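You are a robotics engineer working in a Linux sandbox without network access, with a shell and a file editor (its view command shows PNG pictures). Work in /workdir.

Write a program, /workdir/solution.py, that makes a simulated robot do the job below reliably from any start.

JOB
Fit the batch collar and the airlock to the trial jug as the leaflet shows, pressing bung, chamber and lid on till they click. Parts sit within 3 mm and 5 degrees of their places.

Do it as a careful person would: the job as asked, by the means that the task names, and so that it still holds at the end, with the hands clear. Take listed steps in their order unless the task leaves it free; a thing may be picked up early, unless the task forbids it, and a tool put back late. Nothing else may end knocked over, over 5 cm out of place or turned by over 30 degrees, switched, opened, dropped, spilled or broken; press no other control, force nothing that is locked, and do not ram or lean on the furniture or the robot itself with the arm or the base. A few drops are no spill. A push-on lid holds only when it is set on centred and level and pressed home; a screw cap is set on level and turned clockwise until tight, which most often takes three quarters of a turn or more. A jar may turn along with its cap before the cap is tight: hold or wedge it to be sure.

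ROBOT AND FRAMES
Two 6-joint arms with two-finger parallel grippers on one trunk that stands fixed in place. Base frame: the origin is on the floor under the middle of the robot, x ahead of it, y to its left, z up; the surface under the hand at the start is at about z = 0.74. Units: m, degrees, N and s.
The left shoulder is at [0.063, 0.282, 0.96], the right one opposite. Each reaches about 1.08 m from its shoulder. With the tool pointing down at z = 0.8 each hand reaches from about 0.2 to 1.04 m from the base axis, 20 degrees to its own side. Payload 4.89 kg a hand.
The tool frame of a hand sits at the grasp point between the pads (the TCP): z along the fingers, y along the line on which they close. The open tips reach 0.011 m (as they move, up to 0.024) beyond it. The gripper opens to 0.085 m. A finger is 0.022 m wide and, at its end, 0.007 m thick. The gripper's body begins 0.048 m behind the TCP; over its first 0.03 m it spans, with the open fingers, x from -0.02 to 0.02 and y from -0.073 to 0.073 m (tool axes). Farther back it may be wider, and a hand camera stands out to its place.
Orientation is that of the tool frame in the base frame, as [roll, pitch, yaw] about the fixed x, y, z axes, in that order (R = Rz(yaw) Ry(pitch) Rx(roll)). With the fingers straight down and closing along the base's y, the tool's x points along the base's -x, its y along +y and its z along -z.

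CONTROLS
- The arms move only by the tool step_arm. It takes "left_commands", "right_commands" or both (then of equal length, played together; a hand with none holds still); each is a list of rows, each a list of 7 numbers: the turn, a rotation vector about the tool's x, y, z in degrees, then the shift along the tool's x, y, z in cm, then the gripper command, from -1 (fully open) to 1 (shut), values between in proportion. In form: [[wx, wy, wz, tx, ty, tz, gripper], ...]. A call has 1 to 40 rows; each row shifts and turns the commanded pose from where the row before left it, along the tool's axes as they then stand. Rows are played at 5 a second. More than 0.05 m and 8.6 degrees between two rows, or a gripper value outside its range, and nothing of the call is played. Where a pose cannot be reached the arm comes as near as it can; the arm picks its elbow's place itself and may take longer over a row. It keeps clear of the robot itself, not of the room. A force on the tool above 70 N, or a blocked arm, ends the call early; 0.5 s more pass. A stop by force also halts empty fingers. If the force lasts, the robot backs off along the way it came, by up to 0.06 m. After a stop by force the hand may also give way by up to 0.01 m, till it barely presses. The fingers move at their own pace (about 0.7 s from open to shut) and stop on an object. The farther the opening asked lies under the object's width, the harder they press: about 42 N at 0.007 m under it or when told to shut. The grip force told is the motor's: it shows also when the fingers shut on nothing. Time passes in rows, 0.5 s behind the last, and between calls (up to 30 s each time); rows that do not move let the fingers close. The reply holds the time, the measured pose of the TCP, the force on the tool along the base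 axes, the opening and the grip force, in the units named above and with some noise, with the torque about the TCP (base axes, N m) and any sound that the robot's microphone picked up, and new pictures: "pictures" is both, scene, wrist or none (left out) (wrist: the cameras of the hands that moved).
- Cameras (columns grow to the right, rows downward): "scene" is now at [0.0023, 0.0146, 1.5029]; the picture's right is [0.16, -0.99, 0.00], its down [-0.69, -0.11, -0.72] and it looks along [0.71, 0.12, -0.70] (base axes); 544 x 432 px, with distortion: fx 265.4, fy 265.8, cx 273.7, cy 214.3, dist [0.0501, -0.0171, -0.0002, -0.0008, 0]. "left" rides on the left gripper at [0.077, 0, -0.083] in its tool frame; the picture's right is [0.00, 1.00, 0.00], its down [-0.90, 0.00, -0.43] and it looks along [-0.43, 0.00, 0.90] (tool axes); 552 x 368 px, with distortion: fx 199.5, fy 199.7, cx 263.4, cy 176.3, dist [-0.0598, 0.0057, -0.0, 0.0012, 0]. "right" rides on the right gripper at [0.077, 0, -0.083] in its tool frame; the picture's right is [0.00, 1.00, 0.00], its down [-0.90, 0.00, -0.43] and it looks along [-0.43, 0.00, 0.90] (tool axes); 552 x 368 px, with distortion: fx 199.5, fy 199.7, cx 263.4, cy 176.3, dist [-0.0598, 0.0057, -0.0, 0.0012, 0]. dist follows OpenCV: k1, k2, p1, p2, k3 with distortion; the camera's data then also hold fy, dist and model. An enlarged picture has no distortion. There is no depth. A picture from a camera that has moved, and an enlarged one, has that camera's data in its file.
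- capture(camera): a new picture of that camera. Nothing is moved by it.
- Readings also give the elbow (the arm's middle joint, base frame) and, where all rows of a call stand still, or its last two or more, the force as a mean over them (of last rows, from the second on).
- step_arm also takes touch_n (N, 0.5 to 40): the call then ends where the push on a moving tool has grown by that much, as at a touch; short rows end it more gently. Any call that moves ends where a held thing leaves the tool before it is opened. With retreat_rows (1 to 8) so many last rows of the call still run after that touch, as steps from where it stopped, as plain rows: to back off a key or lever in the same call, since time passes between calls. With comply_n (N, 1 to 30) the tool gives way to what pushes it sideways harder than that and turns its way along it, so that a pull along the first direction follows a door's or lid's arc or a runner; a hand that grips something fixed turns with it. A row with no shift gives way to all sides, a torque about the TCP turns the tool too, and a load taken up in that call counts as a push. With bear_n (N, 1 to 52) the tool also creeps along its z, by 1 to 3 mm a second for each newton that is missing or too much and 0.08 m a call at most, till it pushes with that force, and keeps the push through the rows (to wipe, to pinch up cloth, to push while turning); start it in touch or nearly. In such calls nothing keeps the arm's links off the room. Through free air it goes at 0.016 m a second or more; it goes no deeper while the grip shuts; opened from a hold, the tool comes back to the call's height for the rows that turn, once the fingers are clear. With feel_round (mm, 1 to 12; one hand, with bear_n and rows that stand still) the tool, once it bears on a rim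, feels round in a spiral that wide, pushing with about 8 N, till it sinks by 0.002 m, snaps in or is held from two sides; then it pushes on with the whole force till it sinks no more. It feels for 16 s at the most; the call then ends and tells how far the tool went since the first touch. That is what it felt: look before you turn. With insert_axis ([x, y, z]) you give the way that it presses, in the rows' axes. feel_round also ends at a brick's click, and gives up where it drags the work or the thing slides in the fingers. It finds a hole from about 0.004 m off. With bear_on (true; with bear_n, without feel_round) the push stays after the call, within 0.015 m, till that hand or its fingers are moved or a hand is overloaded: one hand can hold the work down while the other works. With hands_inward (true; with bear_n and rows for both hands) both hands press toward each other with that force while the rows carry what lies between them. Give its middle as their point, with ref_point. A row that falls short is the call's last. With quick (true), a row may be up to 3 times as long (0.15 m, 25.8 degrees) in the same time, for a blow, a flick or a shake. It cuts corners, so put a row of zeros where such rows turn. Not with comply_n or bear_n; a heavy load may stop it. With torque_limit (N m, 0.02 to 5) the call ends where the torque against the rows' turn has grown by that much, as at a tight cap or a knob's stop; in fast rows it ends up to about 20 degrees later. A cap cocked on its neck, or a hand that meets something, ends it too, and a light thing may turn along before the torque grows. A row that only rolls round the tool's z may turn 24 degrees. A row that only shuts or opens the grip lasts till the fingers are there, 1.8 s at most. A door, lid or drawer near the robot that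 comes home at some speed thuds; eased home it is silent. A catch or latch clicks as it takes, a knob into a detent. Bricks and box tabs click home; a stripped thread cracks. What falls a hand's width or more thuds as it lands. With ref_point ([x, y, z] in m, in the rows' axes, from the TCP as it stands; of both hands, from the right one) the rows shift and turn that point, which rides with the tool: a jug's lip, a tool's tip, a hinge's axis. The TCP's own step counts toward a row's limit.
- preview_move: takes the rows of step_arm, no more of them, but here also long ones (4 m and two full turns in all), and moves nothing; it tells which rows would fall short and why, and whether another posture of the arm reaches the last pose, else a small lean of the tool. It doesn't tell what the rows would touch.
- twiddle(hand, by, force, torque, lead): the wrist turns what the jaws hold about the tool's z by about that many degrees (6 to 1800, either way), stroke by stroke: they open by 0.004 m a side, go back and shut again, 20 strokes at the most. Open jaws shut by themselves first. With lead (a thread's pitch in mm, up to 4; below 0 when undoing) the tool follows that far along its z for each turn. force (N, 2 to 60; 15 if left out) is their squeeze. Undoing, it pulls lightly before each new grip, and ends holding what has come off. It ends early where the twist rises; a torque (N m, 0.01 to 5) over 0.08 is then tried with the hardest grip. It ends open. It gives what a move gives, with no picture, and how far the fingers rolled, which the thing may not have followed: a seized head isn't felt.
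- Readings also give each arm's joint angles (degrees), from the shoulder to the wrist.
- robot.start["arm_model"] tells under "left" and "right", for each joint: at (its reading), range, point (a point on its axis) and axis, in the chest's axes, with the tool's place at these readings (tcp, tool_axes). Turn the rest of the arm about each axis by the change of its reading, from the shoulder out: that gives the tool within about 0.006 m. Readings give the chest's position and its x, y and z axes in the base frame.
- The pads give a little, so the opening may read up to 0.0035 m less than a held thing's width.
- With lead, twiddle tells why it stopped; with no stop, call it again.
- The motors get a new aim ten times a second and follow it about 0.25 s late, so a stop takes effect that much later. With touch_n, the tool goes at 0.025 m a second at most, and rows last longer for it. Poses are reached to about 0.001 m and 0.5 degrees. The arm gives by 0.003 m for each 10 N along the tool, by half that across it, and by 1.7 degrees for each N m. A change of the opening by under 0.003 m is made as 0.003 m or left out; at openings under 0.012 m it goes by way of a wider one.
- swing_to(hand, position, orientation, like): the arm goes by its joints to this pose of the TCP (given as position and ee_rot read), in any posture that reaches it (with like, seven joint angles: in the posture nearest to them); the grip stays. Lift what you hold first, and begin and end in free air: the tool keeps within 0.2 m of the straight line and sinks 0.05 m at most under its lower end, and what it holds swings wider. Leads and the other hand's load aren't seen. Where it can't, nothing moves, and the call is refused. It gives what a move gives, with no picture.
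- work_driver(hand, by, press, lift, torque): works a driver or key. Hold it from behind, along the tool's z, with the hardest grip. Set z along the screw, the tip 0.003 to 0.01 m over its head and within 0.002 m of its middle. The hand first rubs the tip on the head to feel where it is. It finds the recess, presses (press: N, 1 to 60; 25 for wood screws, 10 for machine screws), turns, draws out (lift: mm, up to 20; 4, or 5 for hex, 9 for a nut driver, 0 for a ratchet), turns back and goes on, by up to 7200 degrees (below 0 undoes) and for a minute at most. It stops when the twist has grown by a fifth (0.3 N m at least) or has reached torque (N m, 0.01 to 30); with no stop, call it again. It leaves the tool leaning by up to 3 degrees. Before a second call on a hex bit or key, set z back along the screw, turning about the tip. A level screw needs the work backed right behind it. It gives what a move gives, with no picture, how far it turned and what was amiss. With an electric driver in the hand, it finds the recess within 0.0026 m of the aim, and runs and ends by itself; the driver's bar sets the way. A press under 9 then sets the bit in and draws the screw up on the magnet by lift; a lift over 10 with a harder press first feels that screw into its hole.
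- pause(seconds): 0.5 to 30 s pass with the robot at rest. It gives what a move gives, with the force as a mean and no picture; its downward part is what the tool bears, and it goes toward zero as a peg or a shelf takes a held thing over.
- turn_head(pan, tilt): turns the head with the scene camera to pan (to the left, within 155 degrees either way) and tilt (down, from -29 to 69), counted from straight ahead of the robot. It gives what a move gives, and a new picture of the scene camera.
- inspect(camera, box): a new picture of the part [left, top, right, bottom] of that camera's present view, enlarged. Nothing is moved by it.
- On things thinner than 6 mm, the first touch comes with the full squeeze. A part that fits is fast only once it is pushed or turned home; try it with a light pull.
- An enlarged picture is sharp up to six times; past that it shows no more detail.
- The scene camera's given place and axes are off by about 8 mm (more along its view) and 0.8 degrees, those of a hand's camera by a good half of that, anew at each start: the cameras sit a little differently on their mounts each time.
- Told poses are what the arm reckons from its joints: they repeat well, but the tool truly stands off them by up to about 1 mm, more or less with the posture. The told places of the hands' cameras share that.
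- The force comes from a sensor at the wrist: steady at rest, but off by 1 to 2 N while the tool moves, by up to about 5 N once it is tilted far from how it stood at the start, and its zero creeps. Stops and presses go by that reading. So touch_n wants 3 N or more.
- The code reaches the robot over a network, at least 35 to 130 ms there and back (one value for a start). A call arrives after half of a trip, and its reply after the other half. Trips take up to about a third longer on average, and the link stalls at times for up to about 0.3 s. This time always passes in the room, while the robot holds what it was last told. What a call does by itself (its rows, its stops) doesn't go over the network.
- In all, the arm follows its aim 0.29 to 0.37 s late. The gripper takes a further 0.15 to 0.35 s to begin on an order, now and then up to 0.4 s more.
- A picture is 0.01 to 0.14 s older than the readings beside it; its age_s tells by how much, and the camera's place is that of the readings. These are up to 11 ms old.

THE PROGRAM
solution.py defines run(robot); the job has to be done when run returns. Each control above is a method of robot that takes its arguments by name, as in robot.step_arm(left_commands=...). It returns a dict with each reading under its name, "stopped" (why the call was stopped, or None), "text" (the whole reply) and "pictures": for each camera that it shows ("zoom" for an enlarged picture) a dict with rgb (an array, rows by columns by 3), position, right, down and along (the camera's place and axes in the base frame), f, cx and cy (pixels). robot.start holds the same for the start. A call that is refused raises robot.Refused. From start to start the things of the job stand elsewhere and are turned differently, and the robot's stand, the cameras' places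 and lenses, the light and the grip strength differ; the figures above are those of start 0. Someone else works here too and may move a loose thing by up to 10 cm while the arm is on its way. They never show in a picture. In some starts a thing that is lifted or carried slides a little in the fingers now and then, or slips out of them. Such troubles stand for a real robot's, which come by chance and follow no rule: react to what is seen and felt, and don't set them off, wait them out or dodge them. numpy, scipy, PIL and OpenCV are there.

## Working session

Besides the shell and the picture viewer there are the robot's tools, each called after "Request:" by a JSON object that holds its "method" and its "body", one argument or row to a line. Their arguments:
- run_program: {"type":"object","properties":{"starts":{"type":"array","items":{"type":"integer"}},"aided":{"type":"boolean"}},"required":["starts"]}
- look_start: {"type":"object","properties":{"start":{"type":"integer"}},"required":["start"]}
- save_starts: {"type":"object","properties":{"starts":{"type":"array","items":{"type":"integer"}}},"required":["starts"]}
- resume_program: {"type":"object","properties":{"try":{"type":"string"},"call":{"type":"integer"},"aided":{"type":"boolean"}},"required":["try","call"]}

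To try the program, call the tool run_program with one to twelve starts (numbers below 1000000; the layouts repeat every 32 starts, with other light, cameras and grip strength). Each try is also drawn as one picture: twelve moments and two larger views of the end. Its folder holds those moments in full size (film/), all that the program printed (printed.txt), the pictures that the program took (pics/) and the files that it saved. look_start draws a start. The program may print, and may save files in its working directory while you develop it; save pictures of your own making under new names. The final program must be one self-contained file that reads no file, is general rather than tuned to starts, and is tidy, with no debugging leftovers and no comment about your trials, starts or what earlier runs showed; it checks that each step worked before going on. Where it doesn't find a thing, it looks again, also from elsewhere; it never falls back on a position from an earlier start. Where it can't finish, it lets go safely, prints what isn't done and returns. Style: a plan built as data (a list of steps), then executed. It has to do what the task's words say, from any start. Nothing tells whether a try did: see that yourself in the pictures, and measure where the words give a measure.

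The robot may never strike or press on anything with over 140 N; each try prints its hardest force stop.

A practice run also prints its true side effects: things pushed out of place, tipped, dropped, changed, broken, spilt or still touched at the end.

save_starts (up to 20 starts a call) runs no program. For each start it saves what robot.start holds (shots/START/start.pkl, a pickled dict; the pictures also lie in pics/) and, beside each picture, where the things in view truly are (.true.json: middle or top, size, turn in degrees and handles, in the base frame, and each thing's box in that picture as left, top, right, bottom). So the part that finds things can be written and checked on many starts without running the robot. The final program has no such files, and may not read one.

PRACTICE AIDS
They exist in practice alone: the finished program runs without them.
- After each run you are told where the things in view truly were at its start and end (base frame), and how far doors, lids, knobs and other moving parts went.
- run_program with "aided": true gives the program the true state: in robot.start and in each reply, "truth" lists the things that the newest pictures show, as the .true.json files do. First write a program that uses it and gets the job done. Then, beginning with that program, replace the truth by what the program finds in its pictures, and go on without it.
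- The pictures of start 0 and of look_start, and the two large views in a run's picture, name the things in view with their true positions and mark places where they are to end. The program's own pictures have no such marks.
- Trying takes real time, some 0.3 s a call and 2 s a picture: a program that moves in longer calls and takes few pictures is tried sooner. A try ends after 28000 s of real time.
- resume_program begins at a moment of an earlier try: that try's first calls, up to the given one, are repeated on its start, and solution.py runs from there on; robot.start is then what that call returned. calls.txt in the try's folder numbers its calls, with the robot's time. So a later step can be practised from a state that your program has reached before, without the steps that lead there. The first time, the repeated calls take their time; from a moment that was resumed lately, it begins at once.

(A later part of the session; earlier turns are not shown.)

```bash
cd /workdir && cat src/08_skills.py
```

```text
# ---------------------------------------------------------------- the work

SURVEY = (
    {"left": ([0.56, 0.25, 1.22], 0, -25), "right": ([0.56, -0.2, 1.22], 0, -25)},
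    {"left": ([0.74, 0.38, 1.18], 0, 0), "right": ([0.74, -0.33, 1.18], 0, 0)},
    {"left": ([0.74, 0.14, 1.16], 0, 0), "right": ([0.74, -0.12, 1.16], 0, 0)},
    {"left": ([0.80, 0.30, 1.16], -90, 0), "right": ([0.80, -0.26, 1.16], 90, 0)},
)
SQUEEZE = 0.012
STANDOFF = 0.012
OFF_CENTRE = 0.0024
HARDEST_PUSH = 55
ATTEMPTS = 8


class Fitter:
    """Finds, fetches and fits the parts."""

    def __init__(self, robot):
        self.bench = Bench()
        self.rig = Rig(robot, self.bench)

    # Looking

    def survey(self):
        """Look over the whole table with both hands, and chart it."""
        rig, views = self.rig, []
        for station in SURVEY:
            goals = {hand: Pose(np.array(at), pointing(yaw, tilt)) for hand, (at, yaw, tilt) in station.items()}
            if station is SURVEY[0]:
                self.reach_first_station(goals)
            else:
                rig.play({hand: rig.sweep(hand, [joints_for(hand, goals[hand])]) for hand in HANDS})
            for hand in HANDS:
                picture = rig.robot.capture(camera=hand)["pictures"][hand]
                if rig.mount_quality[hand] < 0.8 and not rig.loads[hand]:
                    self.calibrate(hand, picture)
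                views.append(rig.view(hand, picture))
        self.bench.chart(views, [part for part in PARTS if part not in self.bench.fitted])

    def reach_first_station(self, goals):
        rig = self.rig
        for hand in sorted(HANDS, key=lambda hand: inward(hand) * -rig.pose(hand).at[1]):
            rig.travel(hand, goals[hand])
            if not rig.loads[hand]:
                rig.grip(hand, FULL_OPENING)

    def calibrate(self, hand, picture):
        rig = self.rig
        rig.tints[hand] = View(CAMERA_MOUNT, picture).table_tint
        pads = rig.pose(hand).point([[x, y, 0] for x in (-0.02, 0.02) for y in (-0.064, 0.064)])
        mount, quality = calibrate(rig.enlarge(hand, pads), rig.tints[hand])
        if quality > rig.mount_quality[hand]:
            rig.mounts[hand], rig.mount_quality[hand] = mount, quality

    def look_at(self, point, radius, skip=(), along=None):
        """A close view of a point by a free hand, from where no look has failed yet; and that pose."""
        rig, options = self.rig, []
        slants = [(yaw, slant) for yaw in range(-180, 180, 20) for slant in (6, 16, 26, 36, 48)]
        sights = np.array([pointing(yaw, slant)[:, 2] for yaw, slant in slants])
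        axes = np.array([pointing(yaw, slant - 18) for yaw, slant in slants])
        cost = np.array([((slant - 16) / 25) ** 2 for _, slant in slants])
        if along is not None:
            cost = 22 * (1 - np.abs(sights @ along))
        rays = point - np.linspace(0.05, 0.25, 12)[:, None, None] * sights
        cost += 6 * ramp(self.bench.gap(rays, skip).min(0), 0.04, 0)
        for hand in (hand for hand in HANDS if not rig.loads[hand]):
            for distance in (0.13 + 1.5 * radius, 0.25 + 1.5 * radius):
                poses = Pose(point - distance * sights - axes @ CAMERA_MOUNT.at, axes)
                total = strain(working_space(self.bench, hand, None, FULL_OPENING), poses, 0, cost, 0.02)
                total += 3 * distance + np.nan_to_num(stride(rig.joints(hand), joints_for(hand, poses)))
                best = total.argmin()
                options.append((total[best], hand, Pose(poses.at[best], axes[best])))
        cost, hand, pose = min(options, key=lambda option: option[0])
        if not np.isfinite(cost):
            raise Setback("there is no place to look from")
        self.go(hand, pose)
        rig.grip(hand, FULL_OPENING)
        return rig.look(hand, around(point, radius)), pose

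    def find(self, part):
        """Follow the leads to a part until a close look bears one out."""
        bench = self.bench
        known = bench.places.pop(part, None)
        leads = [part.middle(known)] if known else bench.leads[part]
        for lead in leads[:2] + leads:
            view, pose = self.look_at(lead, 0.11)
            place = locate(view, part, lead, 0.11, resting_axes(part))
            if place:
                carve(bench.solid, view)
                bench.note(part, place)
                if part in (BELL, LID):
                    self.tell_ends(part, view)
                return
            bench.tried.append(pose)
        bench.stale = True
        raise Setback(f"the {part.name} was not found")

    def tell_ends(self, part, view):
        """Tell a cup-shaped part's closed end from its open one, which its outline does not."""
        place = self.bench.places[part]
        middle = part.middle(place)
        if abs(unit(view.pose.at - middle) @ place.axis) < 0.55:
            view, pose = self.look_at(middle, 0.05, (part,), along=place.axis)
            place = locate(view, part, middle, 0.012, [place.axis])
            if not place:
                self.bench.tried.append(pose)
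                raise Setback(f"the {part.name} could not be made out")
        if (view.pose.at - middle) @ place.axis < 0:
            place = part.reversed(place)
        self.bench.put(part, part.reversed(place) if hollowness(view, part, place) > 0.2 else place)

    # Fetching

    def go(self, hand, pose, skip=()):
        """Take a hand to a pose, with the other arm out of its way."""
        self.rig.travel(other(hand), PARKED[other(hand)])
        self.rig.travel(hand, pose, skip)

    def pick(self, part, grasp):
        """Go to a part, look at it once more, take it and lift it."""
        rig, bench, hand = self.rig, self.bench, grasp.hand
        place, width, out = bench.places[part], part.width(grasp.hold), way_out(grasp.pose.axes)
        rig.grip(hand, width + SPARE_OPENING)
        self.go(hand, grasp.pose.shifted(APPROACH * out))
        middle = part.middle(place)
        seen = locate(rig.look(hand, around(middle, part.height / 2 + 0.025)), part, middle, 0.012, [place.axis])
        if not seen or angle_between(seen.axis, place.axis) > 8:
            bench.tried.append(grasp.pose)
            raise Setback(f"the {part.name} is no longer where it was")
        bench.put(part, seen)
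        pose, _ = grip_poses(part, seen, grasp.hold, turn_onto(place.axis, seen.axis) @ grasp.pose.axes)
        rig.glide(hand, pose.shifted(0.8 * APPROACH * out))
        if rig.glide(hand, pose, pace=0.005, touch_n=7):
            rig.nudge(hand, APPROACH * out)
            bench.tried.append(grasp.pose)
            bench.stale = True
            raise Setback(f"the fingers met something beside the {part.name}")
        rig.grip(hand, max(width - SQUEEZE, 0))
        held = bench.places.pop(part).within(rig.pose(hand))
        rig.loads[hand] = Load(part, Place(held.foot * [1, 0, 1], unit(held.axis * [1, 0, 1])), pose)
        rig.nudge(hand, APPROACH * out, pace=0.008)

    def let_go(self, hand):
        rig = self.rig
        width = max(rig.opening(hand), rig.asked[hand] + SQUEEZE)
        rig.loads[hand] = None
        rig.grip(hand, width + SPARE_OPENING)

    def lay_down(self, hand, pose):
        rig, out = self.rig, way_out(pose.axes)
        load = rig.loads[hand]
        self.go(hand, pose.shifted(APPROACH * out))
        rig.glide(hand, pose.shifted(-0.002 * UP), pace=0.005, touch_n=4)
        self.bench.put(load.part, load.place.carried_by(rig.pose(hand)))
        self.let_go(hand)
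        rig.nudge(hand, APPROACH * out, pace=0.008)

    def slide(self, part, drag):
        """Bear lightly on a part with the finger tips and draw it over the table."""
        rig, hand = self.rig, drag.hand
        rig.grip(hand, 0)
        self.go(hand, drag.pose.shifted(APPROACH * UP))
        if not rig.glide(hand, drag.pose.shifted(0.005 * UP), pace=0.005, touch_n=5) and self.touch(hand, 3):
            rig.nudge(hand, drag.shift, pace=0.004, touch_n=20)
            place = self.bench.places[part]
            self.bench.put(part, Place(place.foot + drag.shift, place.axis))
        self.bench.tried.append(drag.pose)
        rig.nudge(hand, APPROACH * UP, pace=0.008)

    def touch(self, hand, push):
        """Feel down a short way till the fingers bear with a light push; tells whether they do."""
        rig = self.rig
        tare = rig.force(hand)
        for _ in range(14):
            rig.nudge(hand, -0.0008 * UP, rest=2)
            if (rig.force(hand) - tare)[2] > push:
                return True
        return False

    def fetch(self, step):
        """Get a part into a hand in a grasp that serves to fit it."""
        for _ in range(5):
            self.find(step.part)
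            way = best_way(self.bench, step)
            if not way:
                self.bench.stale = True
                raise Setback(f"no hand can take the {step.part.name}")
            if isinstance(way, Drag):
                self.slide(step.part, way)
                continue
            self.pick(step.part, way)
            if not way.laying:
                return way.hand
            self.lay_down(way.hand, way.laying)
        raise Setback(f"the {step.part.name} could not be brought into reach")

    # Fitting

    def foot(self, hand):
        return self.rig.pose(hand).point(self.rig.loads[hand].place.foot)

    def over_jug(self, hand, axes, height):
        """The pose near these axes that has the held part upright on the jug's axis."""
        held = self.rig.loads[hand].place
        axes = turn_onto(axes @ held.axis, UP) @ axes
        return Pose(self.bench.places[JUG].point(height) - axes @ held.foot, axes)

    def sight_base(self, view, step, screens=()):
        """Correct the jug's place by what a view shows of a step's base; tells whether it showed."""
        bench = self.bench
        seen, quality = measure_stacked(view, step.base, bench.places[step.base], 0.012, screens)
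        if quality > 0.35:
            shift = seen.point(step.base.height) - bench.places[step.base].point(step.base.height)
            bench.put(JUG, Place(bench.places[JUG].foot + shift * [1, 1, 0], UP))
        return quality > 0.35

    def sight(self, hand, step):
        """Measure the held part and its base in one picture; tells whether both showed."""
        rig = self.rig
        load, pose = rig.loads[hand], rig.pose(hand)
        held = load.place.carried_by(pose)
        seat = self.bench.places[JUG].point(step.mouth - 0.015)
        ends = [around(held.point(height), step.part.radius + 0.008) for height in (0, step.part.height)]
        view = rig.look(hand, np.vstack([*ends, around(seat, 0.04)]))
        held, quality = measure_held(view, pose, rig.opening(hand), step.part, held)
        if quality < 0.45:
            return False
        load.place = held.within(pose)
        return self.sight_base(view, step, step.part.clouds(held))

    def line_up(self, hand, step, height, slack):
        """Look and correct till the held part stands upright on the jug's axis at that height."""
        rig = self.rig
        for _ in range(5):
            if not self.sight(hand, step):
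                return False
            pose, goal = rig.pose(hand), self.over_jug(hand, rig.pose(hand).axes, height)
            miss = self.bench.places[JUG].point(height) - self.foot(hand)
            if (np.linalg.norm(miss[:2]) < slack and miss[2] < 0.003
                    and angle_between(pose.axes[:, 2], goal.axes[:, 2]) < 1.5):
                return True
            rig.glide(hand, goal, pace=0.004, touch_n=8)
        return False

    def lower(self, hand, height):
        """Lower the held part along the jug's axis; tells whether it met something."""
        miss = self.bench.places[JUG].point(height) - self.foot(hand)
        return miss[2] < 0 and self.rig.nudge(hand, miss * [0.7, 0.7, 1], pace=0.002, touch_n=5)

    def enter(self, hand, step):
        """Lower the held part to its seat, feeling for the mouth if it catches on the rim."""
        rig, goal = self.rig, release_height(step, self.rig.loads[hand].place)
        end = goal - (0 if step.finish == "drop" else 0.003)
        any(self.lower(hand, height) for height in (step.mouth + 0.006, step.mouth + 0.003, end))
        if self.foot(hand)[2] > TABLE + goal + 0.004:
            rig.play({hand: [rig.pose(hand)] * 3}, bear_n=8, feel_round=4,
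                     insert_axis=(-UP @ rig.pose(hand).axes).tolist())
        if self.foot(hand)[2] > TABLE + goal + 0.004:
            raise Setback(f"the {step.part.name} did not go in")

    def press(self, hand, tare):
        """Push down harder and harder, giving way sideways; tells whether the part went home."""
        rig, floor = self.rig, self.rig.pose(hand).at[2] - 0.004
        for _ in range(25):
            push = rig.force(hand) - tare
            if rig.clicked or push[2] > HARDEST_PUSH or rig.pose(hand).at[2] < floor:
                break
            rig.nudge(hand, push * [0.0002, 0.0002, 0] - 0.0025 * UP)
        return rig.clicked or push[2] > HARDEST_PUSH

    def ease(self, hand, tare):
        for _ in range(5):
            push = self.rig.force(hand) - tare
            if np.linalg.norm(push) < 4:
                return
            self.rig.nudge(hand, push * [0.0002, 0.0002, 0.0004], pace=0.004)

    def seat(self, hand, step):
        """From over the jug, set the held part in its place and press it if it is to click."""
        rig = self.rig
        if not self.line_up(hand, step, step.mouth + HOVER / 2, 0.002):
            raise Setback(f"the {step.part.name} could not be lined up")
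        tare = rig.force(hand)
        self.enter(hand, step)
        if step.finish == "drop":
            self.line_up(hand, step, release_height(step, rig.loads[hand].place), 0.001)
        if step.finish == "click":
            self.press(hand, tare)
        self.ease(hand, tare)

    def mount(self, hand, step):
        """Carry the held part to the jug, seat it and let it go."""
        rig, bench, load = self.rig, self.bench, self.rig.loads[hand]
        axes, cost = setting(bench, hand, step, load.place)
        load.tries += 1
        if not np.isfinite(cost) or load.tries > 2:
            bench.tried.append(load.taken_at)
            self.lay_down(hand, load.taken_at)
            raise Setback(f"the {step.part.name} sat badly in the fingers")
        hover = self.over_jug(hand, axes, step.mouth + HOVER)
        try:
            self.go(hand, hover)
            self.seat(hand, step)
        except Dropped:
            if np.linalg.norm((rig.pose(hand).at - hover.at)[:2]) > 0.02:
                raise
        except Setback:
            if np.linalg.norm(rig.pose(hand).at - hover.at) < 0.08:
                rig.nudge(hand, (hover.at[2] - rig.pose(hand).at[2]) * UP, pace=0.005)
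            bench.tried.append(hover)
            raise
        self.let_go(hand)
        bench.put(step.part, Place(bench.places[JUG].point(step.seat), UP))
        bench.fitted.append(step.part)
        rig.nudge(hand, 0.04 * unit(UP - rig.pose(hand).axes[:, 2]), pace=0.008)

    def over_top(self, part, opening, tip, axes, cost):
        """Bring a point of a hand over a part on the jug, with the best of these axes; tells which hand."""
        bench, options = self.bench, []
        poses = Pose(bench.places[part].point(part.height + STANDOFF) - axes @ tip, axes)
        for hand in HANDS:
            total = strain(working_space(bench, hand, part, opening), poses, -STANDOFF * UP, cost, -0.001)
            options.append((total.min(), hand, Pose(poses.at[total.argmin()], axes[total.argmin()])))
        total, hand, pose = min(options, key=lambda option: option[0])
        if not np.isfinite(total):
            raise Setback(f"no hand gets over the {part.name}")
        self.rig.grip(hand, opening)
        self.go(hand, pose)
        return hand

    def press_from_above(self, part):
        """Press home with the finger tips a part that sits in its place."""
        rig, opening = self.rig, 2 * CHAMBER_BORE - 0.002 if part is CHAMBER else 0
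        hand = self.over_top(part, opening, [0, 0, tip_reach(opening)], *downward_axes())
        start, tare = rig.pose(hand), rig.force(hand)
        home = rig.nudge(hand, -(STANDOFF + 0.004) * UP, pace=0.002, touch_n=5) and self.press(hand, tare)
        self.ease(hand, tare)
        rig.nudge(hand, 0.03 * UP, pace=0.008)
        if not home:
            self.bench.tried.append(start)
            raise Setback(f"the {part.name} did not go home")

    def centre(self, step, offset):
        """Draw a part that hangs loose in its base to the middle, under one finger's tip."""
        rig, opening = self.rig, 2.5 * step.base.radius
        depth = step.mouth - step.seat - step.part.height
        axes, cost = downward_axes()
        axes = axes @ turn(UP * np.pi / 2)
        tip = np.array([0, (opening + FINGER_END) / 2, tip_reach(opening)])
        hand = self.over_top(step.base, opening, tip, axes, cost + np.abs(axes[..., 0] @ unit(offset)))
        start = rig.pose(hand)
        rig.nudge(hand, (depth * start.axes[:, 2] * [1, 1, 0] + offset) / 2 - (STANDOFF - 0.004) * UP)
        if not rig.nudge(hand, -depth * UP, pace=0.002, touch_n=4) and self.touch(hand, 1.5):
            rig.nudge(hand, -1.2 * offset, pace=0.0007, touch_n=8)
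        else:
            self.bench.tried.append(start)
        rig.nudge(hand, (depth + 2 * STANDOFF) * UP, pace=0.004)

    def offset(self, step):
        """How far a part on the jug is seen to sit from its place, or None if it is not there."""
        bench, sunk = self.bench, step.finish == "drop"
        for _ in range(3):
            top = bench.places[JUG].point(step.mouth if sunk else step.seat + step.part.height)
            view, pose = self.look_at(top, 0.05, (JUG, *bench.fitted), along=UP if sunk else None)
            if sunk:
                self.sight_base(view, step)
            place = bench.places[step.part]
            seen, quality = measure_stacked(view, step.part, place, 0.006)
            if quality > 0.4:
                return (seen.point(step.part.height) - place.point(step.part.height)) * [1, 1, 0]
            bench.tried.append(pose)
        return None

    def check(self, step):
        """Make sure that a part that was let go sits in its place."""
        bench, offset = self.bench, self.offset(step)
        if offset is None:
            bench.fitted.remove(step.part)
            del bench.places[step.part]
            bench.stale = True
            raise Setback(f"the {step.part.name} is not in its place")
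        if step.finish != "drop":
            bench.put(JUG, Place(bench.places[JUG].foot + offset, UP))
        elif np.linalg.norm(offset) > OFF_CENTRE:
            self.centre(step, offset)
            raise Setback(f"the {step.part.name} hung off centre")
        if step.finish == "click" and not self.rig.clicked:
            self.press_from_above(step.part)

    def fit(self, step):
        """Fit one part, trying again after each setback."""
        self.bench.tried.clear()
        self.rig.clicked = False
        for _ in range(ATTEMPTS):
            try:
                if self.bench.stale:
                    self.survey()
                if step.part not in self.bench.fitted:
                    self.mount(self.rig.holder() or self.fetch(step), step)
                return self.check(step)
            except (Setback, self.rig.robot.Refused) as setback:
                reason = setback
        raise Stuck(reason)

    def withdraw(self):
        """Lay down what is still held, and take both hands clear."""
        rig = self.rig
        for hand in HANDS * 2:
            with suppress(Setback, rig.robot.Refused):
                if rig.loads[hand]:
                    self.lay_down(hand, rig.loads[hand].taken_at)
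                rig.travel(hand, PARKED[hand])
```

```bash
cd /workdir && cat src/01_shapes.py src/04_bench.py src/09_plan.py
```

```text
"""Fit the batch collar and the airlock to the trial jug, in the leaflet's order."""
from contextlib import suppress
from dataclasses import dataclass, field, replace

import cv2
import numpy as np
from scipy import ndimage
from scipy.optimize import least_squares
from scipy.spatial.transform import Rotation

# ---------------------------------------------------------------- geometry

UP = np.array([0.0, 0.0, 1.0])
TABLE = 0.74
HANDS = ("left", "right")


class Setback(Exception):
    """An attempt did not work out; the step may be tried again."""


class Stuck(Exception):
    """The job cannot go on."""


def unit(v):
    return v / np.maximum(np.linalg.norm(v, axis=-1, keepdims=True), 1e-12)


def dot(a, b):
    return (a * b).sum(-1)


def turn(vector):
    return Rotation.from_rotvec(vector).as_matrix()


def heading(degrees):
    return np.array([np.cos(np.radians(degrees)), np.sin(np.radians(degrees)), 0.0])


def angle_between(a, b):
    return np.degrees(np.arccos(np.clip(a @ b, -1, 1)))


def turn_onto(a, b):
    """The least rotation that takes direction a to direction b."""
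    return turn(unit(np.cross(a, b)) * np.radians(angle_between(a, b)))


def across(axis):
    """Two unit vectors square to an axis and to each other."""
    first = unit(np.cross(axis, np.eye(3)[np.argmin(np.abs(axis))]))
    return first, np.cross(axis, first)


def lattice(low, high, step):
    axes = [np.arange(a, b + step / 2, step) for a, b in zip(low, high)]
    return np.stack(np.meshgrid(*axes, indexing="ij"), -1).astype(np.float32)


def pointing(yaw, tilt):
    """Tool axes: fingers down, leant toward the heading yaw by tilt, closing level."""
    return turn(UP * np.radians(yaw)) @ turn([0, -np.radians(tilt), 0]) @ np.diag([-1.0, 1, -1])


@dataclass
class Pose:
    """The place and the axes of a tool."""
    at: np.ndarray
    axes: np.ndarray

    def point(self, local):
        return self.at + np.asarray(local) @ self.axes.T

    def shifted(self, by):
        return Pose(self.at + by, self.axes)

    def carrying(self, local):
        return Pose(self.point(local.at), self.axes @ local.axes)


@dataclass
class Place:
    """Where a round thing is: the middle of its lower end, and its axis from there."""
    foot: np.ndarray
    axis: np.ndarray

    def point(self, height):
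        return self.foot + height * self.axis

    def within(self, pose):
        return Place((self.foot - pose.at) @ pose.axes, self.axis @ pose.axes)

    def carried_by(self, pose):
        return Place(pose.point(self.foot), pose.axes @ self.axis)

    def ring(self, radius, height, count=64):
        a, b = across(self.axis)
        angles = np.linspace(0, 2 * np.pi, count, endpoint=False)[:, None]
        return self.point(height) + radius * (np.cos(angles) * a + np.sin(angles) * b)


@dataclass(frozen=True)
class Shape:
    """A round thing as convex pieces, each a list of (radius, height) from its lower end."""
    name: str
    pieces: tuple

    @property
    def height(self):
        return max(h for piece in self.pieces for _, h in piece)

    @property
    def radius(self):
        return max(r for piece in self.pieces for r, _ in piece)

    @property
    def face(self):
        """The radius of its upper end."""
        return self.pieces[0][-1][0]

    def width(self, height):
        return 2 * max(np.interp(height, *np.transpose(piece)[::-1], left=0, right=0)
                       for piece in self.pieces)

    def middle(self, place):
        return place.point(self.height / 2)

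    def reversed(self, place):
        return Place(place.point(self.height), -place.axis)

    def clouds(self, place):
        return [np.vstack([place.ring(r, h) for r, h in piece]) for piece in self.pieces]

    def resting(self, xy, axis):
        """Its place on the table with its middle over xy."""
        place = Place(np.array([xy[0], xy[1], 0.0]) - axis * self.height / 2, axis)
        lowest = min(cloud[:, 2].min() for cloud in self.clouds(place))
        return Place(place.foot + (TABLE - lowest) * UP, axis)


def shape(name, *pieces_mm):
    return Shape(name, tuple(tuple((r / 1000, h / 1000) for r, h in p) for p in pieces_mm))


COLLAR = shape("batch collar", [(23.4, 0), (23.8, 0.5), (23.8, 17.5), (23.4, 18)])
BUNG = shape("drilled bung", [(12.5, 0), (13.4, 1.3), (17, 31), (16.35, 32)])
CHAMBER = shape("airlock chamber", [(7.8, 16.7), (17.8, 25.8), (17.8, 95)],
                [(3.6, 0), (4.55, 1), (4.55, 20)])
BELL = shape("float bell", [(12, 0), (12, 43), (11, 44)])
LID = shape("vented lid", [(21, 0), (21, 12), (19.7, 13)])
JUG = shape("trial jug", [(57, 0), (57, 150), (48, 172), (37, 190), (25, 204), (25, 210)],
            [(19, 210), (19, 240)])
PARTS = (COLLAR, BUNG, CHAMBER, BELL, LID)

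FLANGE = shape("flange", [(24.8, 207.3), (24.8, 210)])
NECK_RADIUS, BUNG_FACE, BUNG_HOLE, CHAMBER_BORE = 0.019, 0.0165, 0.0064, 0.0156
FILL_LINE, STEM_HOLD, BUNG_SPAN = 0.0567, 0.004, 0.0332
LEAFLET_WIDTH, LEAFLET_DEPTHS, LEAFLET_HEIGHTS = 0.42, (0, 0.153, 0.193), (0, 0.265, 0)

PAD_WIDTH, PAD_LENGTH, PAD_RUBBER, PAD_CORNER = 0.022, 0.0375, 0.0015, 0.005
FULL_OPENING, FINGER_END = 0.0852, 0.007
CAMERA_MOUNT = Pose(np.array([0.077, 0, -0.083]),
                    Rotation.from_euler("xyz", [-25.5, 0, 90], degrees=True).as_matrix())


def tip_reach(opening):
    """How far the finger tips stand beyond the TCP; the links swing them out as they shut."""
    return np.sqrt(0.0571 ** 2 - (opening / 2 - 0.0053) ** 2) - 0.0323


# ---------------------------------------------------------------- the bench

BENCH_LOW, BENCH_HIGH = np.array([0.15, -0.65, TABLE]), np.array([1.25, 0.9, TABLE + 0.27])
CELL = 0.01


def read_at(view, image, points):
    """The values of an image where these points show; zero for points out of view."""
    pixels = view.project(points)
    seen = view.shows(pixels)
    columns, rows = np.round(pixels[seen]).astype(int).T
    values = np.zeros(seen.shape, np.float32)
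    values[seen] = image[rows, columns]
    return values


CELLS = lattice(BENCH_LOW, BENCH_HIGH, CELL)


def carve(solid, view):
    """Clear the cells that a view sees bare table through."""
    bare = cv2.distanceTransform(view.table().astype(np.uint8), cv2.DIST_L2, 3)
    points = CELLS[solid]
    depth = np.maximum((points - view.pose.at) @ view.pose.axes[:, 2], 0.02)
    solid[solid] = read_at(view, bare, points) < 0.7 + 0.004 * view.focal[0] / depth


def table_top(solid):
    patches, _ = ndimage.label(ndimage.binary_opening(~solid[..., 0], iterations=2))
    if not patches.any():
        raise Setback("the table was not seen")
    largest = patches == np.bincount(patches[patches > 0]).argmax()
    top = np.zeros(largest.shape, np.uint8)
    corners = cv2.boxPoints(cv2.minAreaRect(cv2.findNonZero(largest.astype(np.uint8))))
    return cv2.fillConvexPoly(top, np.round(corners).astype(np.int32), 1) > 0


def leaflet_stands(solid, top):
    """The cells that the leaflets' stands fill, and those that they keep from view."""
    def measures(points, yaw):
        return -points @ heading(yaw)[:2], np.abs(points @ heading(yaw + 90)[:2]) - LEAFLET_WIDTH / 2

    offsets, yaws = lattice([-0.3, -0.3], [0.3, 0.3], CELL), np.arange(-30, 31, 1.5)
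    contrast = []
    for yaw in yaws:
        depth, beyond = measures(offsets, yaw)
        outside = np.maximum(-depth, beyond) - 0.006
        core = ramp(outside, 0.005, -0.005) * (outside > -0.03) * (depth < 0.12)
        rim = ramp(outside, -0.005, 0.005) * (outside < 0.025) * (depth < 0.12)
        contrast.append(cv2.filter2D((solid[..., 0] & top).astype(np.float32), -1,
                                     core / core.sum() - rim / rim.sum(), borderType=cv2.BORDER_CONSTANT))
    contrast, stands, screened = np.array(contrast), np.zeros_like(solid), np.zeros_like(solid)
    while contrast.max() > 0.6:
        best, row, column = np.unravel_index(contrast.argmax(), contrast.shape)
        depth, beyond = measures(CELLS[:, :, 0, :2] - CELLS[row, column, 0, :2], yaws[best])
        screened[(depth > -0.02) & (beyond < 0.03)] = True
        roof = np.max([np.interp(depth + slack, LEAFLET_DEPTHS, LEAFLET_HEIGHTS, -1, -1)
                       for slack in (-0.005, 0, 0.005)], 0)
        stands |= (CELLS[..., 2] - TABLE < roof[..., None] + 0.003) & (beyond < 0.004)[..., None]
        contrast[:, beyond < 0.15] = 0
    return stands, screened


def sightings(views, thing, top, jug=None):
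    """Where on the table the views agree on a patch of a thing's colour and size, best first."""
    step = CELL / 2
    spots = lattice(BENCH_LOW[:2], BENCH_HIGH[:2], step)
    heights = (0.02, 0.07, 0.12) if thing is JUG else (min(thing.height / 2, thing.radius),)
    votes = np.zeros(spots.shape[:2], np.float32)
    for view in views:
        likeness = view.likeness(thing).astype(np.float32)
        if thing is JUG:
            likeness = cv2.morphologyEx(likeness, cv2.MORPH_CLOSE, np.ones((7, 7)))
        else:
            likeness = filled(likeness * small_patches(view, likeness, thing))
        votes += np.min([read_at(view, likeness, np.insert(spots, 2, TABLE + h, axis=2))
                         for h in heights], 0) / len(views)
    offsets = lattice([-0.08, -0.08], [0.08, 0.08], step)
    half_length = 0.022 if thing is CHAMBER else 0
    contrast = np.zeros_like(votes)
    for yaw in range(0, 180, 15 if thing is CHAMBER else 180):
        way = heading(yaw)[:2]
        along = np.clip(offsets @ way, -half_length, half_length)
        beyond = np.linalg.norm(offsets - along[..., None] * way, axis=-1) - thing.radius
        core, rim = beyond < -0.002, (beyond > 0.005) & (beyond < 0.018)
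        contrast = np.maximum(contrast, cv2.filter2D(votes, -1, core / core.sum() - rim / rim.sum()))
    contrast *= np.kron(top, np.ones((2, 2)))[:votes.shape[0], :votes.shape[1]]
    if jug is not None:
        gap = np.linalg.norm(spots - jug[:2], axis=-1)
        contrast *= (gap > JUG.radius) * (1 - 0.6 * ramp(gap, 0.35, 0.5))
    found = []
    while len(found) < 3 and contrast.max() > 0.07:
        best = spots[np.unravel_index(contrast.argmax(), contrast.shape)]
        found.append(np.array([*best, TABLE + heights[0]], float))
        contrast[np.linalg.norm(spots - best, axis=-1) < 0.05] = 0
    return found


def small_patches(view, likeness, thing):
    """The patches of a colour that stand against the table and are about that thing's size."""
    count, labels, stats, _ = cv2.connectedComponentsWithStats((likeness > 0.4).astype(np.uint8))
    grown = cv2.dilate(labels.astype(np.uint16), np.ones((9, 9)))
    rim = (labels == 0) & (grown > 0)
    on_table = (np.bincount(grown[rim], view.table()[rim], count)
                / np.maximum(np.bincount(grown[rim], minlength=count), 1))
    area = (2 * thing.radius * max(thing.height, 2 * thing.radius)
            * (view.focal[0] / (view.pose.at[2] - TABLE)) ** 2)
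    keep = (on_table > 0.15) & (stats[:, 4] > 0.1 * area) & (stats[:, 4] < 3 * area)
    keep[0] = False
    return cv2.dilate(keep[labels].astype(np.uint8), np.ones((3, 3)))


def gap_to(thing, place, points):
    """How far these points lie outside a round thing, taken as a stack of cones."""
    height = (points - place.foot) @ place.axis
    out = np.linalg.norm(points - place.foot - height[..., None] * place.axis, axis=-1)
    gaps = []
    for piece in thing.pieces:
        for (r0, h0), (r1, h1) in zip(piece, piece[1:]):
            if h1 - h0 > 0.002:
                side = (out - np.interp(height, (h0, h1), (r0, r1))) * (h1 - h0) / np.hypot(h1 - h0, r1 - r0)
                end = np.maximum(h0 - height, height - h1)
                gaps.append(np.hypot(np.maximum(side, 0), np.maximum(end, 0))
                            + np.minimum(np.maximum(side, end), 0))
    return np.min(gaps, 0)


class Bench:
    """What is known of the table: its extent, the fixed clutter, and the job's things."""

    def __init__(self):
        self.places, self.leads, self.fitted, self.tried = {}, {}, [], []
        self.top = self.solid = self.stands = None
        self.stale = True
        self.gaps = np.zeros(CELLS.shape[:3])

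    def chart(self, views, loose):
        """Take in a survey: the clutter, the jug, and leads to where each loose part is."""
        solid = np.ones(CELLS.shape[:3], bool)
        for view in views:
            carve(solid, view)
        top = table_top(solid)
        jugs = sightings(views, JUG, top)
        if not jugs:
            raise Setback("the jug was not seen")
        self.stands, screened = leaflet_stands(solid, top)
        self.top, self.solid = top, solid & ~screened
        for part in loose:
            self.leads[part] = sightings(views, part, self.top, jugs[0])
            self.places.pop(part, None)
        known, seen = self.places.get(JUG), JUG.resting(jugs[0], UP)
        self.note(JUG, known if known and np.linalg.norm(known.foot - seen.foot) < 0.013 else seen)
        self.stale = False

    def put(self, thing, place):
        """Record a thing's place; the parts that sit on the jug go along with it."""
        if thing is JUG and JUG in self.places:
            for part in self.fitted:
                self.places[part] = Place(self.places[part].foot + place.foot - self.places[JUG].foot, UP)
        self.places[thing] = place

    def note(self, thing, place):
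        """Record a thing found in the survey, and keep as clutter whatever else stands there."""
        self.put(thing, place)
        level = CELLS[:, :, 0].copy()
        level[..., 2] = min(thing.middle(place)[2], TABLE + 0.05)
        self.solid[gap_to(thing, place, level) < (0.028 if thing is JUG else 0.013)] = False
        footprint = self.solid[..., 0] & ndimage.binary_erosion(self.top, iterations=3)
        footprint = ndimage.binary_opening(footprint, np.ones((2, 2)))
        clutter = self.solid & ndimage.binary_dilation(footprint, iterations=2)[..., None]
        clutter[..., 0] &= footprint
        # What lies by the edge shows against the floor, which would make it seem tall.
        clutter[..., 6:] &= ndimage.binary_erosion(self.top, iterations=9)[..., None]
        for level in range(1, clutter.shape[2]):
            clutter[..., level] &= ndimage.binary_dilation(clutter[..., level - 1])
        self.gaps = ndimage.distance_transform_edt(~(clutter | self.stands)) * CELL - CELL / 4

    def gap(self, points, skip=()):
        """How far these points are from all that stands on the table."""
        near = np.clip(points, BENCH_LOW, BENCH_HIGH)
        cells = np.moveaxis((near - BENCH_LOW) / CELL, -1, 0)
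        gaps = np.hypot(ndimage.map_coordinates(self.gaps, cells, order=1, mode="nearest"),
                        np.linalg.norm(points - near, axis=-1))
        for thing, place in self.places.items():
            if thing not in skip:
                gaps = np.minimum(gaps, gap_to(thing, place, points))
        return gaps

    def margin(self, points):
        """How far these points lie within the table's edge."""
        inner = ndimage.distance_transform_edt(np.pad(self.top, 1))[1:-1, 1:-1] * CELL
        cells = ((np.atleast_2d(points) - BENCH_LOW) / CELL).T[:2]
        return ndimage.map_coordinates(inner, cells, order=1)

    def free_spots(self, room, skip=()):
        """Points of the table top with so much room round them."""
        spots = CELLS[::3, ::3, 0].reshape(-1, 3).astype(float)
        return spots[(self.margin(spots) > room) & (self.gap(spots + 0.01 * UP, skip) > room)]


# ---------------------------------------------------------------- the plan

UPRIGHT = (12, 20, 28, 0, 36)
LYING = (45, 55, 37, 65, 30, 75)
PLAN = (
    Step(COLLAR, base=JUG, mouth=0.240, seat=0.210, holds=(0.009,), leans=UPRIGHT, finish="rest"),
    Step(BUNG, base=COLLAR, mouth=0.240, seat=0.226, holds=(0.029,), leans=UPRIGHT, finish="click"),
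    Step(CHAMBER, base=BUNG, mouth=0.258, seat=0.241, holds=(0.064, 0.082, 0.046), leans=LYING, finish="click"),
    Step(BELL, base=CHAMBER, mouth=0.336, seat=0.275, holds=(0.039,), leans=UPRIGHT, finish="drop"),
    Step(LID, base=CHAMBER, mouth=0.336, seat=0.3275, holds=(0.008,), leans=UPRIGHT, finish="click"),
)


def run(robot):
    fitter = Fitter(robot)
    for number, step in enumerate(PLAN):
        try:
            fitter.fit(step)
        except Stuck as reason:
            print(f"Not fitted: {', '.join(rest.part.name for rest in PLAN[number:])}; {reason}.")
            break
    fitter.withdraw()
```

```bash
cd /workdir && cat src/05_arm.py src/06_rig.py
```

```text
# ---------------------------------------------------------------- the arms

UPPER_ARM, FOREARM, WRIST_SIDE, WRIST_LINK, WRIST_TO_TCP = 0.425, 0.392, 0.134, 0.1, 0.242
JOINT_LOW = np.radians([-100, -60, 14, -60, 22, -171])
JOINT_HIGH = np.radians([100, 105, 152, 262, 158, 171])
JOINT_LEVERS = np.array([0.7, 0.7, 0.5, 0.3, 0.3, 0.2])


def inward(hand):
    return 1 if hand == "right" else -1


def shoulder(hand):
    return np.array([0.06, -0.42 * inward(hand), 0.96])


def joints_for(hand, pose):
    """The joint angles, elbow up, for one pose or an array of poses; NaN out of reach."""
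    sign, along, side = inward(hand), pose.axes[..., 2], pose.axes[..., 0]
    wrist = pose.at - WRIST_TO_TCP * along - shoulder(hand)
    with np.errstate(invalid="ignore"):
        swing = (np.arctan2(wrist[..., 1], wrist[..., 0])
                 - sign * np.arcsin(WRIST_SIDE / np.linalg.norm(wrist[..., :2], axis=-1)))
        out = np.stack([np.cos(swing), np.sin(swing), 0 * swing], -1)
        normal = np.cross(UP, out)
        link = unit(np.cross(along, normal))
        far, high = dot(wrist - WRIST_LINK * link, out), (wrist - WRIST_LINK * link)[..., 2]
        elbow = np.arccos((far ** 2 + high ** 2 - UPPER_ARM ** 2 - FOREARM ** 2)
                          / (2 * UPPER_ARM * FOREARM))
        lean = np.arctan2(far, high) - np.arctan2(FOREARM * np.sin(elbow),
                                                  UPPER_ARM + FOREARM * np.cos(elbow))
        pitch = (lean + elbow + np.arctan2(link[..., 2], dot(link, out)) + 1.35) % (2 * np.pi) - 1.35
        roll = sign * np.arctan2(dot(np.cross(side, link), along), -dot(link, side))
        return np.stack([sign * swing, lean, elbow, pitch, np.arccos(sign * dot(along, normal)), roll], -1)


def within_limits(joints, margin=0.0):
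    return ((joints > JOINT_LOW + margin) & (joints < JOINT_HIGH - margin)).all(-1)


def forward(hand, joints):
    """The tool's pose at these joint angles, and the arm as balls: centres and radii."""
    sign = inward(hand)
    swing, lean, bend, pitch, yaw, roll = np.moveaxis(np.asarray(joints)[..., None], -2, 0)
    out = np.concatenate([np.cos(swing), sign * np.sin(swing), 0 * swing], -1)
    normal = np.cross(UP, out)
    inner = sign * normal
    elbow = shoulder(hand) + UPPER_ARM * (np.sin(lean) * out + np.cos(lean) * UP)
    forearm = FOREARM * (np.sin(lean + bend) * out + np.cos(lean + bend) * UP)
    link = np.cos(lean + bend - pitch) * out - np.sin(lean + bend - pitch) * UP
    knee = elbow + forearm + WRIST_SIDE * inner
    wrist = knee + WRIST_LINK * link
    along = np.cos(yaw) * inner - np.sin(yaw) * np.cross(link, normal)
    side = -np.cos(roll) * link - sign * np.sin(roll) * np.cross(along, link)
    pose = Pose(wrist + WRIST_TO_TCP * along, np.stack([side, np.cross(along, side), along], -1))
    balls = [(shoulder(hand) + k * (elbow - shoulder(hand)) + 0.138 * inner, radius)
             for k, radius in ((0.5, 0.056), (0.62, 0.056), (0.74, 0.056), (0.89, 0.081), (1, 0.082))]
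    balls += [(elbow + k * inner, 0.07) for k in (0.025, 0.08)]
    balls += [(elbow + k * forearm + 0.007 * inner, radius)
              for k, radius in zip(np.linspace(0.1, 1, 11), [0.06, 0.052] + [0.045] * 9)]
    balls += [(knee - k * inner, 0.042) for k in (0.045, 0.09, 0.15)]
    balls += [(knee + k * link, 0.042) for k in (-0.012, 0.025, 0.065)]
    balls += [(wrist + k * along, 0.042) for k in (-0.018, 0.02, 0.06, 0.095, 0.125)]
    return pose, np.stack([centre for centre, _ in balls], -2), np.array([r for _, r in balls])


def hand_balls(opening):
    """The gripper and its camera as rows of x, y, z, radius in the tool frame; finger ends last."""
    tip, half = tip_reach(opening), opening / 2
    balls = [(0, 0, -0.095, 0.038), (0.077, 0, -0.093, 0.026), (0.045, 0, -0.105, 0.025)]
    for side in (-1, 1):
        balls += [(0, side * 0.02, -0.068, 0.022), (0, side * 0.049, -0.079, 0.018),
                  (0, side * (half / 2 + 0.032), tip / 2 - 0.063, 0.017),
                  (0, side * (half + 0.016), tip - 0.049, 0.016)]
    for side in (-1, 1):
        balls += [(0, side * (half + 0.008), tip - 0.031, 0.012)]
        balls += [(x, side * (half + y), tip - back, radius) for x in (-0.005, 0.005)
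                  for y, back, radius in ((0.005, 0.017, 0.007), (0.003, 0.005, 0.006))]
    return np.array(balls)


WRIST_BALLS, FINGER_ENDS = 5, 10


@dataclass
class Space:
    """The room that one arm has: among the bench's things and beside the other arm."""
    hand: str
    bench: Bench
    other_joints: np.ndarray
    opening: float
    load: np.ndarray = field(default_factory=lambda: np.zeros((0, 4)))
    skip: tuple = ()

    def balls(self, hand, joints, local):
        pose, centres, radii = forward(hand, joints)
        tool = pose.at[..., None, :] + local[:, :3] @ np.swapaxes(pose.axes, -1, -2)
        return np.concatenate([centres, tool], -2), np.concatenate([radii, local[:, 3]])

    def clearance(self, joints, low=False):
        """The least gap at each posture; low lets the finger ends and the load near the table."""
        joints = np.atleast_2d(joints)
        gaps = np.full(len(joints), -1.0)
        valid = within_limits(joints, -0.05)
        if not valid.any():
            return gaps
        centres, radii = self.balls(self.hand, joints[valid],
                                    np.vstack([hand_balls(self.opening), self.load]))
        above = centres[..., 2] - TABLE - radii
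        if low:
            above[:, -FINGER_ENDS - len(self.load):] = 1
        others, sizes = self.balls(other(self.hand), self.other_joints, hand_balls(FULL_OPENING))
        others, sizes = others[::2], sizes[::2]
        apart = np.sqrt(np.maximum(dot(centres, centres)[..., None] + dot(others, others)
                                   - 2 * centres @ others.T, 0))
        gaps[valid] = np.min([self.bench.gap(centres, self.skip) - radii, above,
                              (apart - sizes).min(-1) - radii - 0.03], (0, 2))
        return gaps

    def raised(self, joints):
        """A posture, and others with the tool lifted and drawn back from it."""
        pose = forward(self.hand, joints)[0]
        back = unit((shoulder(self.hand) - pose.at) * [1, 1, 0])
        spots = np.array([pose.at + up * UP + draw * back for up in (0.04, 0.1, 0.2, 0.3, 0.4)
                          for draw in (0, 0.07, 0.2) if pose.at[2] + up < 1.28] or [pose.at])
        lifted = joints_for(self.hand, Pose(spots, np.broadcast_to(pose.axes, (len(spots), 3, 3))))
        lifted = lifted[within_limits(lifted) & (np.abs(lifted - joints) < 2).all(-1)]
        return [joints, *lifted]

    def route(self, start, goal):
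        """The shortest chain of postures to the goal that keeps well clear, or None."""
        ends = np.array([start, goal])
        tips, room = forward(self.hand, ends)[0].at, np.maximum(self.clearance(ends), -0.03)
        room -= np.clip(room / 2, 0, 0.004)
        high = joints_for(self.hand, Pose(shoulder(self.hand) + [0.5, 0.15 * inward(self.hand), 0.27],
                                          pointing(0, 0)))
        high[5] = (start[5] + goal[5]) / 2
        chains = [[start, a, *over, b, goal] for a in self.raised(start) for b in self.raised(goal)
                  for over in ([], [high])]
        chains.sort(key=lambda chain: sum(map(stride, chain, chain[1:])))
        spare = {}

        def clear(a, b, margin):
            key = a.tobytes() + b.tobytes()
            if key not in spare:
                joints = np.linspace(a, b, 2 + int(stride(a, b) / 0.02))
                away = np.linalg.norm(forward(self.hand, joints)[0].at[:, None] - tips, axis=-1)
                spare[key] = self.clearance(joints), (room + 0.2 * away).min(1)
            gaps, near_ends = spare[key]
            return (gaps > np.minimum(margin, near_ends) - 0.004).all()

        for margin in (0.04, 0.02, 0.008):
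            for chain in chains:
                if all(clear(a, b, margin) for a, b in zip(chain, chain[1:])):
                    return [b for a, b in zip(chain, chain[1:]) if stride(a, b) > 0]
        return None


def stride(a, b):
    """About how far the arm travels between two postures."""
    return np.linalg.norm((b - a) * JOINT_LEVERS, axis=-1)


# ---------------------------------------------------------------- the robot

class Dropped(Setback):
    """The hand has lost what it held."""


@dataclass
class Load:
    """A part in a hand, with its place in the tool frame and the pose at which it was taken."""
    part: Shape
    place: Place
    taken_at: Pose
    tries: int = 0

    def balls(self):
        radius = self.part.radius
        heights = np.linspace(0, 1, 2 + int(self.part.height / radius)) * (self.part.height - radius) + radius / 2
        return np.array([[*self.place.point(h), radius] for h in heights])


class Rig:
    """The robot's controls, in terms of poses and views."""

    def __init__(self, robot, bench):
        self.robot, self.bench, self.reading = robot, bench, robot.start
        self.asked = dict.fromkeys(HANDS, FULL_OPENING)
        self.mounts = dict.fromkeys(HANDS, CAMERA_MOUNT)
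        self.mount_quality = dict.fromkeys(HANDS, 0.4)
        self.tints = dict.fromkeys(HANDS)
        self.loads = dict.fromkeys(HANDS)
        self.lenses = {hand: robot.start["pictures"][hand] for hand in HANDS}
        self.clicked = False

    def pose(self, hand):
        axes = Rotation.from_euler("xyz", self.reading[hand + "_ee_rot"], degrees=True).as_matrix()
        return Pose(np.array(self.reading[hand + "_position"]), axes)

    def joints(self, hand):
        return np.radians(self.reading[hand + "_joint angles"])[[0, 1, 3, 4, 5, 6]]

    def force(self, hand):
        return np.array(self.reading[hand + "_contact_force"])

    def opening(self, hand):
        return self.reading[hand + "_opening"]

    def space(self, hand, **changes):
        load = self.loads[hand]
        space = Space(hand, self.bench, self.joints(other(hand)), self.opening(hand))
        return replace(space, **({"load": load.balls()} if load else {}) | changes)

    def holder(self):
        return next((hand for hand in HANDS if self.loads[hand]), None)

    def rows(self, hand, poses):
        grip = float(np.clip(1 - 2 * self.asked[hand] / 0.085, -1, 1))
        rows = []
        for a, b in zip([self.pose(hand), *poses], poses):
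            twist = Rotation.from_matrix(a.axes.T @ b.axes).as_rotvec(degrees=True)
            rows.append([*twist.tolist(), *(100 * (b.at - a.at) @ a.axes).tolist(), grip])
        return rows

    def play(self, paths, **options):
        """Lead the hands through their lists of poses; tells whether a touch ended it."""
        count = max(map(len, paths.values()))
        rows = {hand: self.rows(hand, poses + poses[-1:] * (count - len(poses)))
                for hand, poses in paths.items()}
        for first in range(0, count, 40):
            self.reading = self.robot.step_arm(
                **{hand + "_commands": rows[hand][first:first + 40] for hand in rows}, **options)
            self.clicked |= any(line.startswith("heard") and ("snap" in line or "click" in line)
                                for line in self.reading["text"].splitlines())
            for hand in paths:
                self.check_load(hand)
            if self.reading["stopped"] and "left the tool" not in self.reading["stopped"]:
                if "feel_round" in options or "as much as was asked" in self.reading["text"]:
                    return True
                self.bench.stale = True
                self.bench.tried += [poses[-1] for poses in paths.values()]
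                raise Setback(f"a move was stopped ({self.reading['stopped']})")
        return False

    def check_load(self, hand):
        load = self.loads[hand]
        if load and (self.reading[hand + "_grip_force"] < 4 or self.opening(hand) < 0.003):
            self.loads[hand], self.bench.stale = None, True
            raise Dropped(f"the {load.part.name} is not between the fingers")

    def line(self, hand, goal, pace):
        start = self.pose(hand)
        twist = Rotation.from_matrix(goal.axes @ start.axes.T).as_rotvec()
        count = int(max(np.linalg.norm(goal.at - start.at) / pace, np.linalg.norm(twist) / 0.12)) + 1
        return [Pose(start.at + k * (goal.at - start.at), turn(k * twist) @ start.axes)
                for k in np.arange(1, count + 1) / count]

    def glide(self, hand, goal, pace=0.015, rest=1, **options):
        """Move in a straight line, then stand still for rest rows."""
        return self.play({hand: self.line(hand, goal, pace) + [goal] * rest}, **options)

    def nudge(self, hand, by, **options):
        return self.glide(hand, self.pose(hand).shifted(by), **options)

    def sweep(self, hand, chain):
        """The tool's poses as the joints go through a chain of postures."""
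        poses, pace = [], 0.03 if self.loads[hand] else 0.04
        for a, b in zip([self.joints(hand), *chain], chain):
            fine = forward(hand, np.linspace(a, b, 21))[0]
            twists = Rotation.from_matrix(fine.axes[:-1] @ np.swapaxes(fine.axes[1:], 1, 2)).magnitude()
            count = int(20 * max(np.linalg.norm(np.diff(fine.at, axis=0), axis=1).max() / pace,
                                 twists.max() / 0.13, np.abs(b - a).max() / 20 / 0.15)) + 1
            poses += [forward(hand, joints)[0] for joints in [*np.linspace(a, b, count + 1)[1:], b]]
        return poses

    def travel(self, hand, goal, skip=()):
        """Take a hand to a pose by a way that keeps the whole arm clear."""
        joints = joints_for(hand, goal)
        if stride(self.joints(hand), joints) < 0.01:
            return
        chain = self.space(hand, skip=skip).route(self.joints(hand), joints) if within_limits(joints, -0.05) else None
        if chain:
            self.play({hand: self.sweep(hand, chain)})
        if (not chain or np.linalg.norm(self.pose(hand).at - goal.at) > 0.01
                or "leant on" in self.reading["text"]):
            self.bench.tried.append(goal)
            raise Setback(f"the {hand} hand found no clear way")

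    def grip(self, hand, opening):
        if opening != self.asked[hand]:
            self.asked[hand] = opening
            self.play({hand: [self.pose(hand)] * 2})

    def camera(self, hand, pose):
        return Camera(pose.carrying(self.mounts[hand]), self.lenses[hand], self.lenses[hand]["rgb"].shape[1::-1])

    def view(self, hand, picture):
        """A hand camera's picture, with the arms in it marked as hiding the bench."""
        view = View(self.pose(hand).carrying(self.mounts[hand]), picture, self.tints[hand])
        for arm in HANDS:
            _, centres, radii = forward(arm, self.joints(arm))
            view.hide(*(balls[:-WRIST_BALLS if arm == hand else None] for balls in (centres, radii + 0.01)))
        return view

    def enlarge(self, hand, points):
        """An enlarged picture of the part of a hand camera's view that holds these points."""
        camera = self.camera(hand, self.pose(hand))
        pixels, size = camera.project(points), np.array(camera.size)
        half = np.clip((np.ptp(pixels, axis=0) / size).max() / 2, 1 / 12, 0.49) * size
        middle = np.clip((pixels.min(0) + pixels.max(0)) / 2, half, size - half)
        box = np.round([*(middle - half), *(middle + half)]).astype(int).tolist()
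        return self.robot.inspect(camera=hand, box=box)["pictures"]["zoom"]

    def look(self, hand, points):
        return self.view(hand, self.enlarge(hand, points))


def other(hand):
    return HANDS[hand == "left"]


def around(centre, radius):
    return centre + radius * np.vstack([np.eye(3), -np.eye(3)])
```

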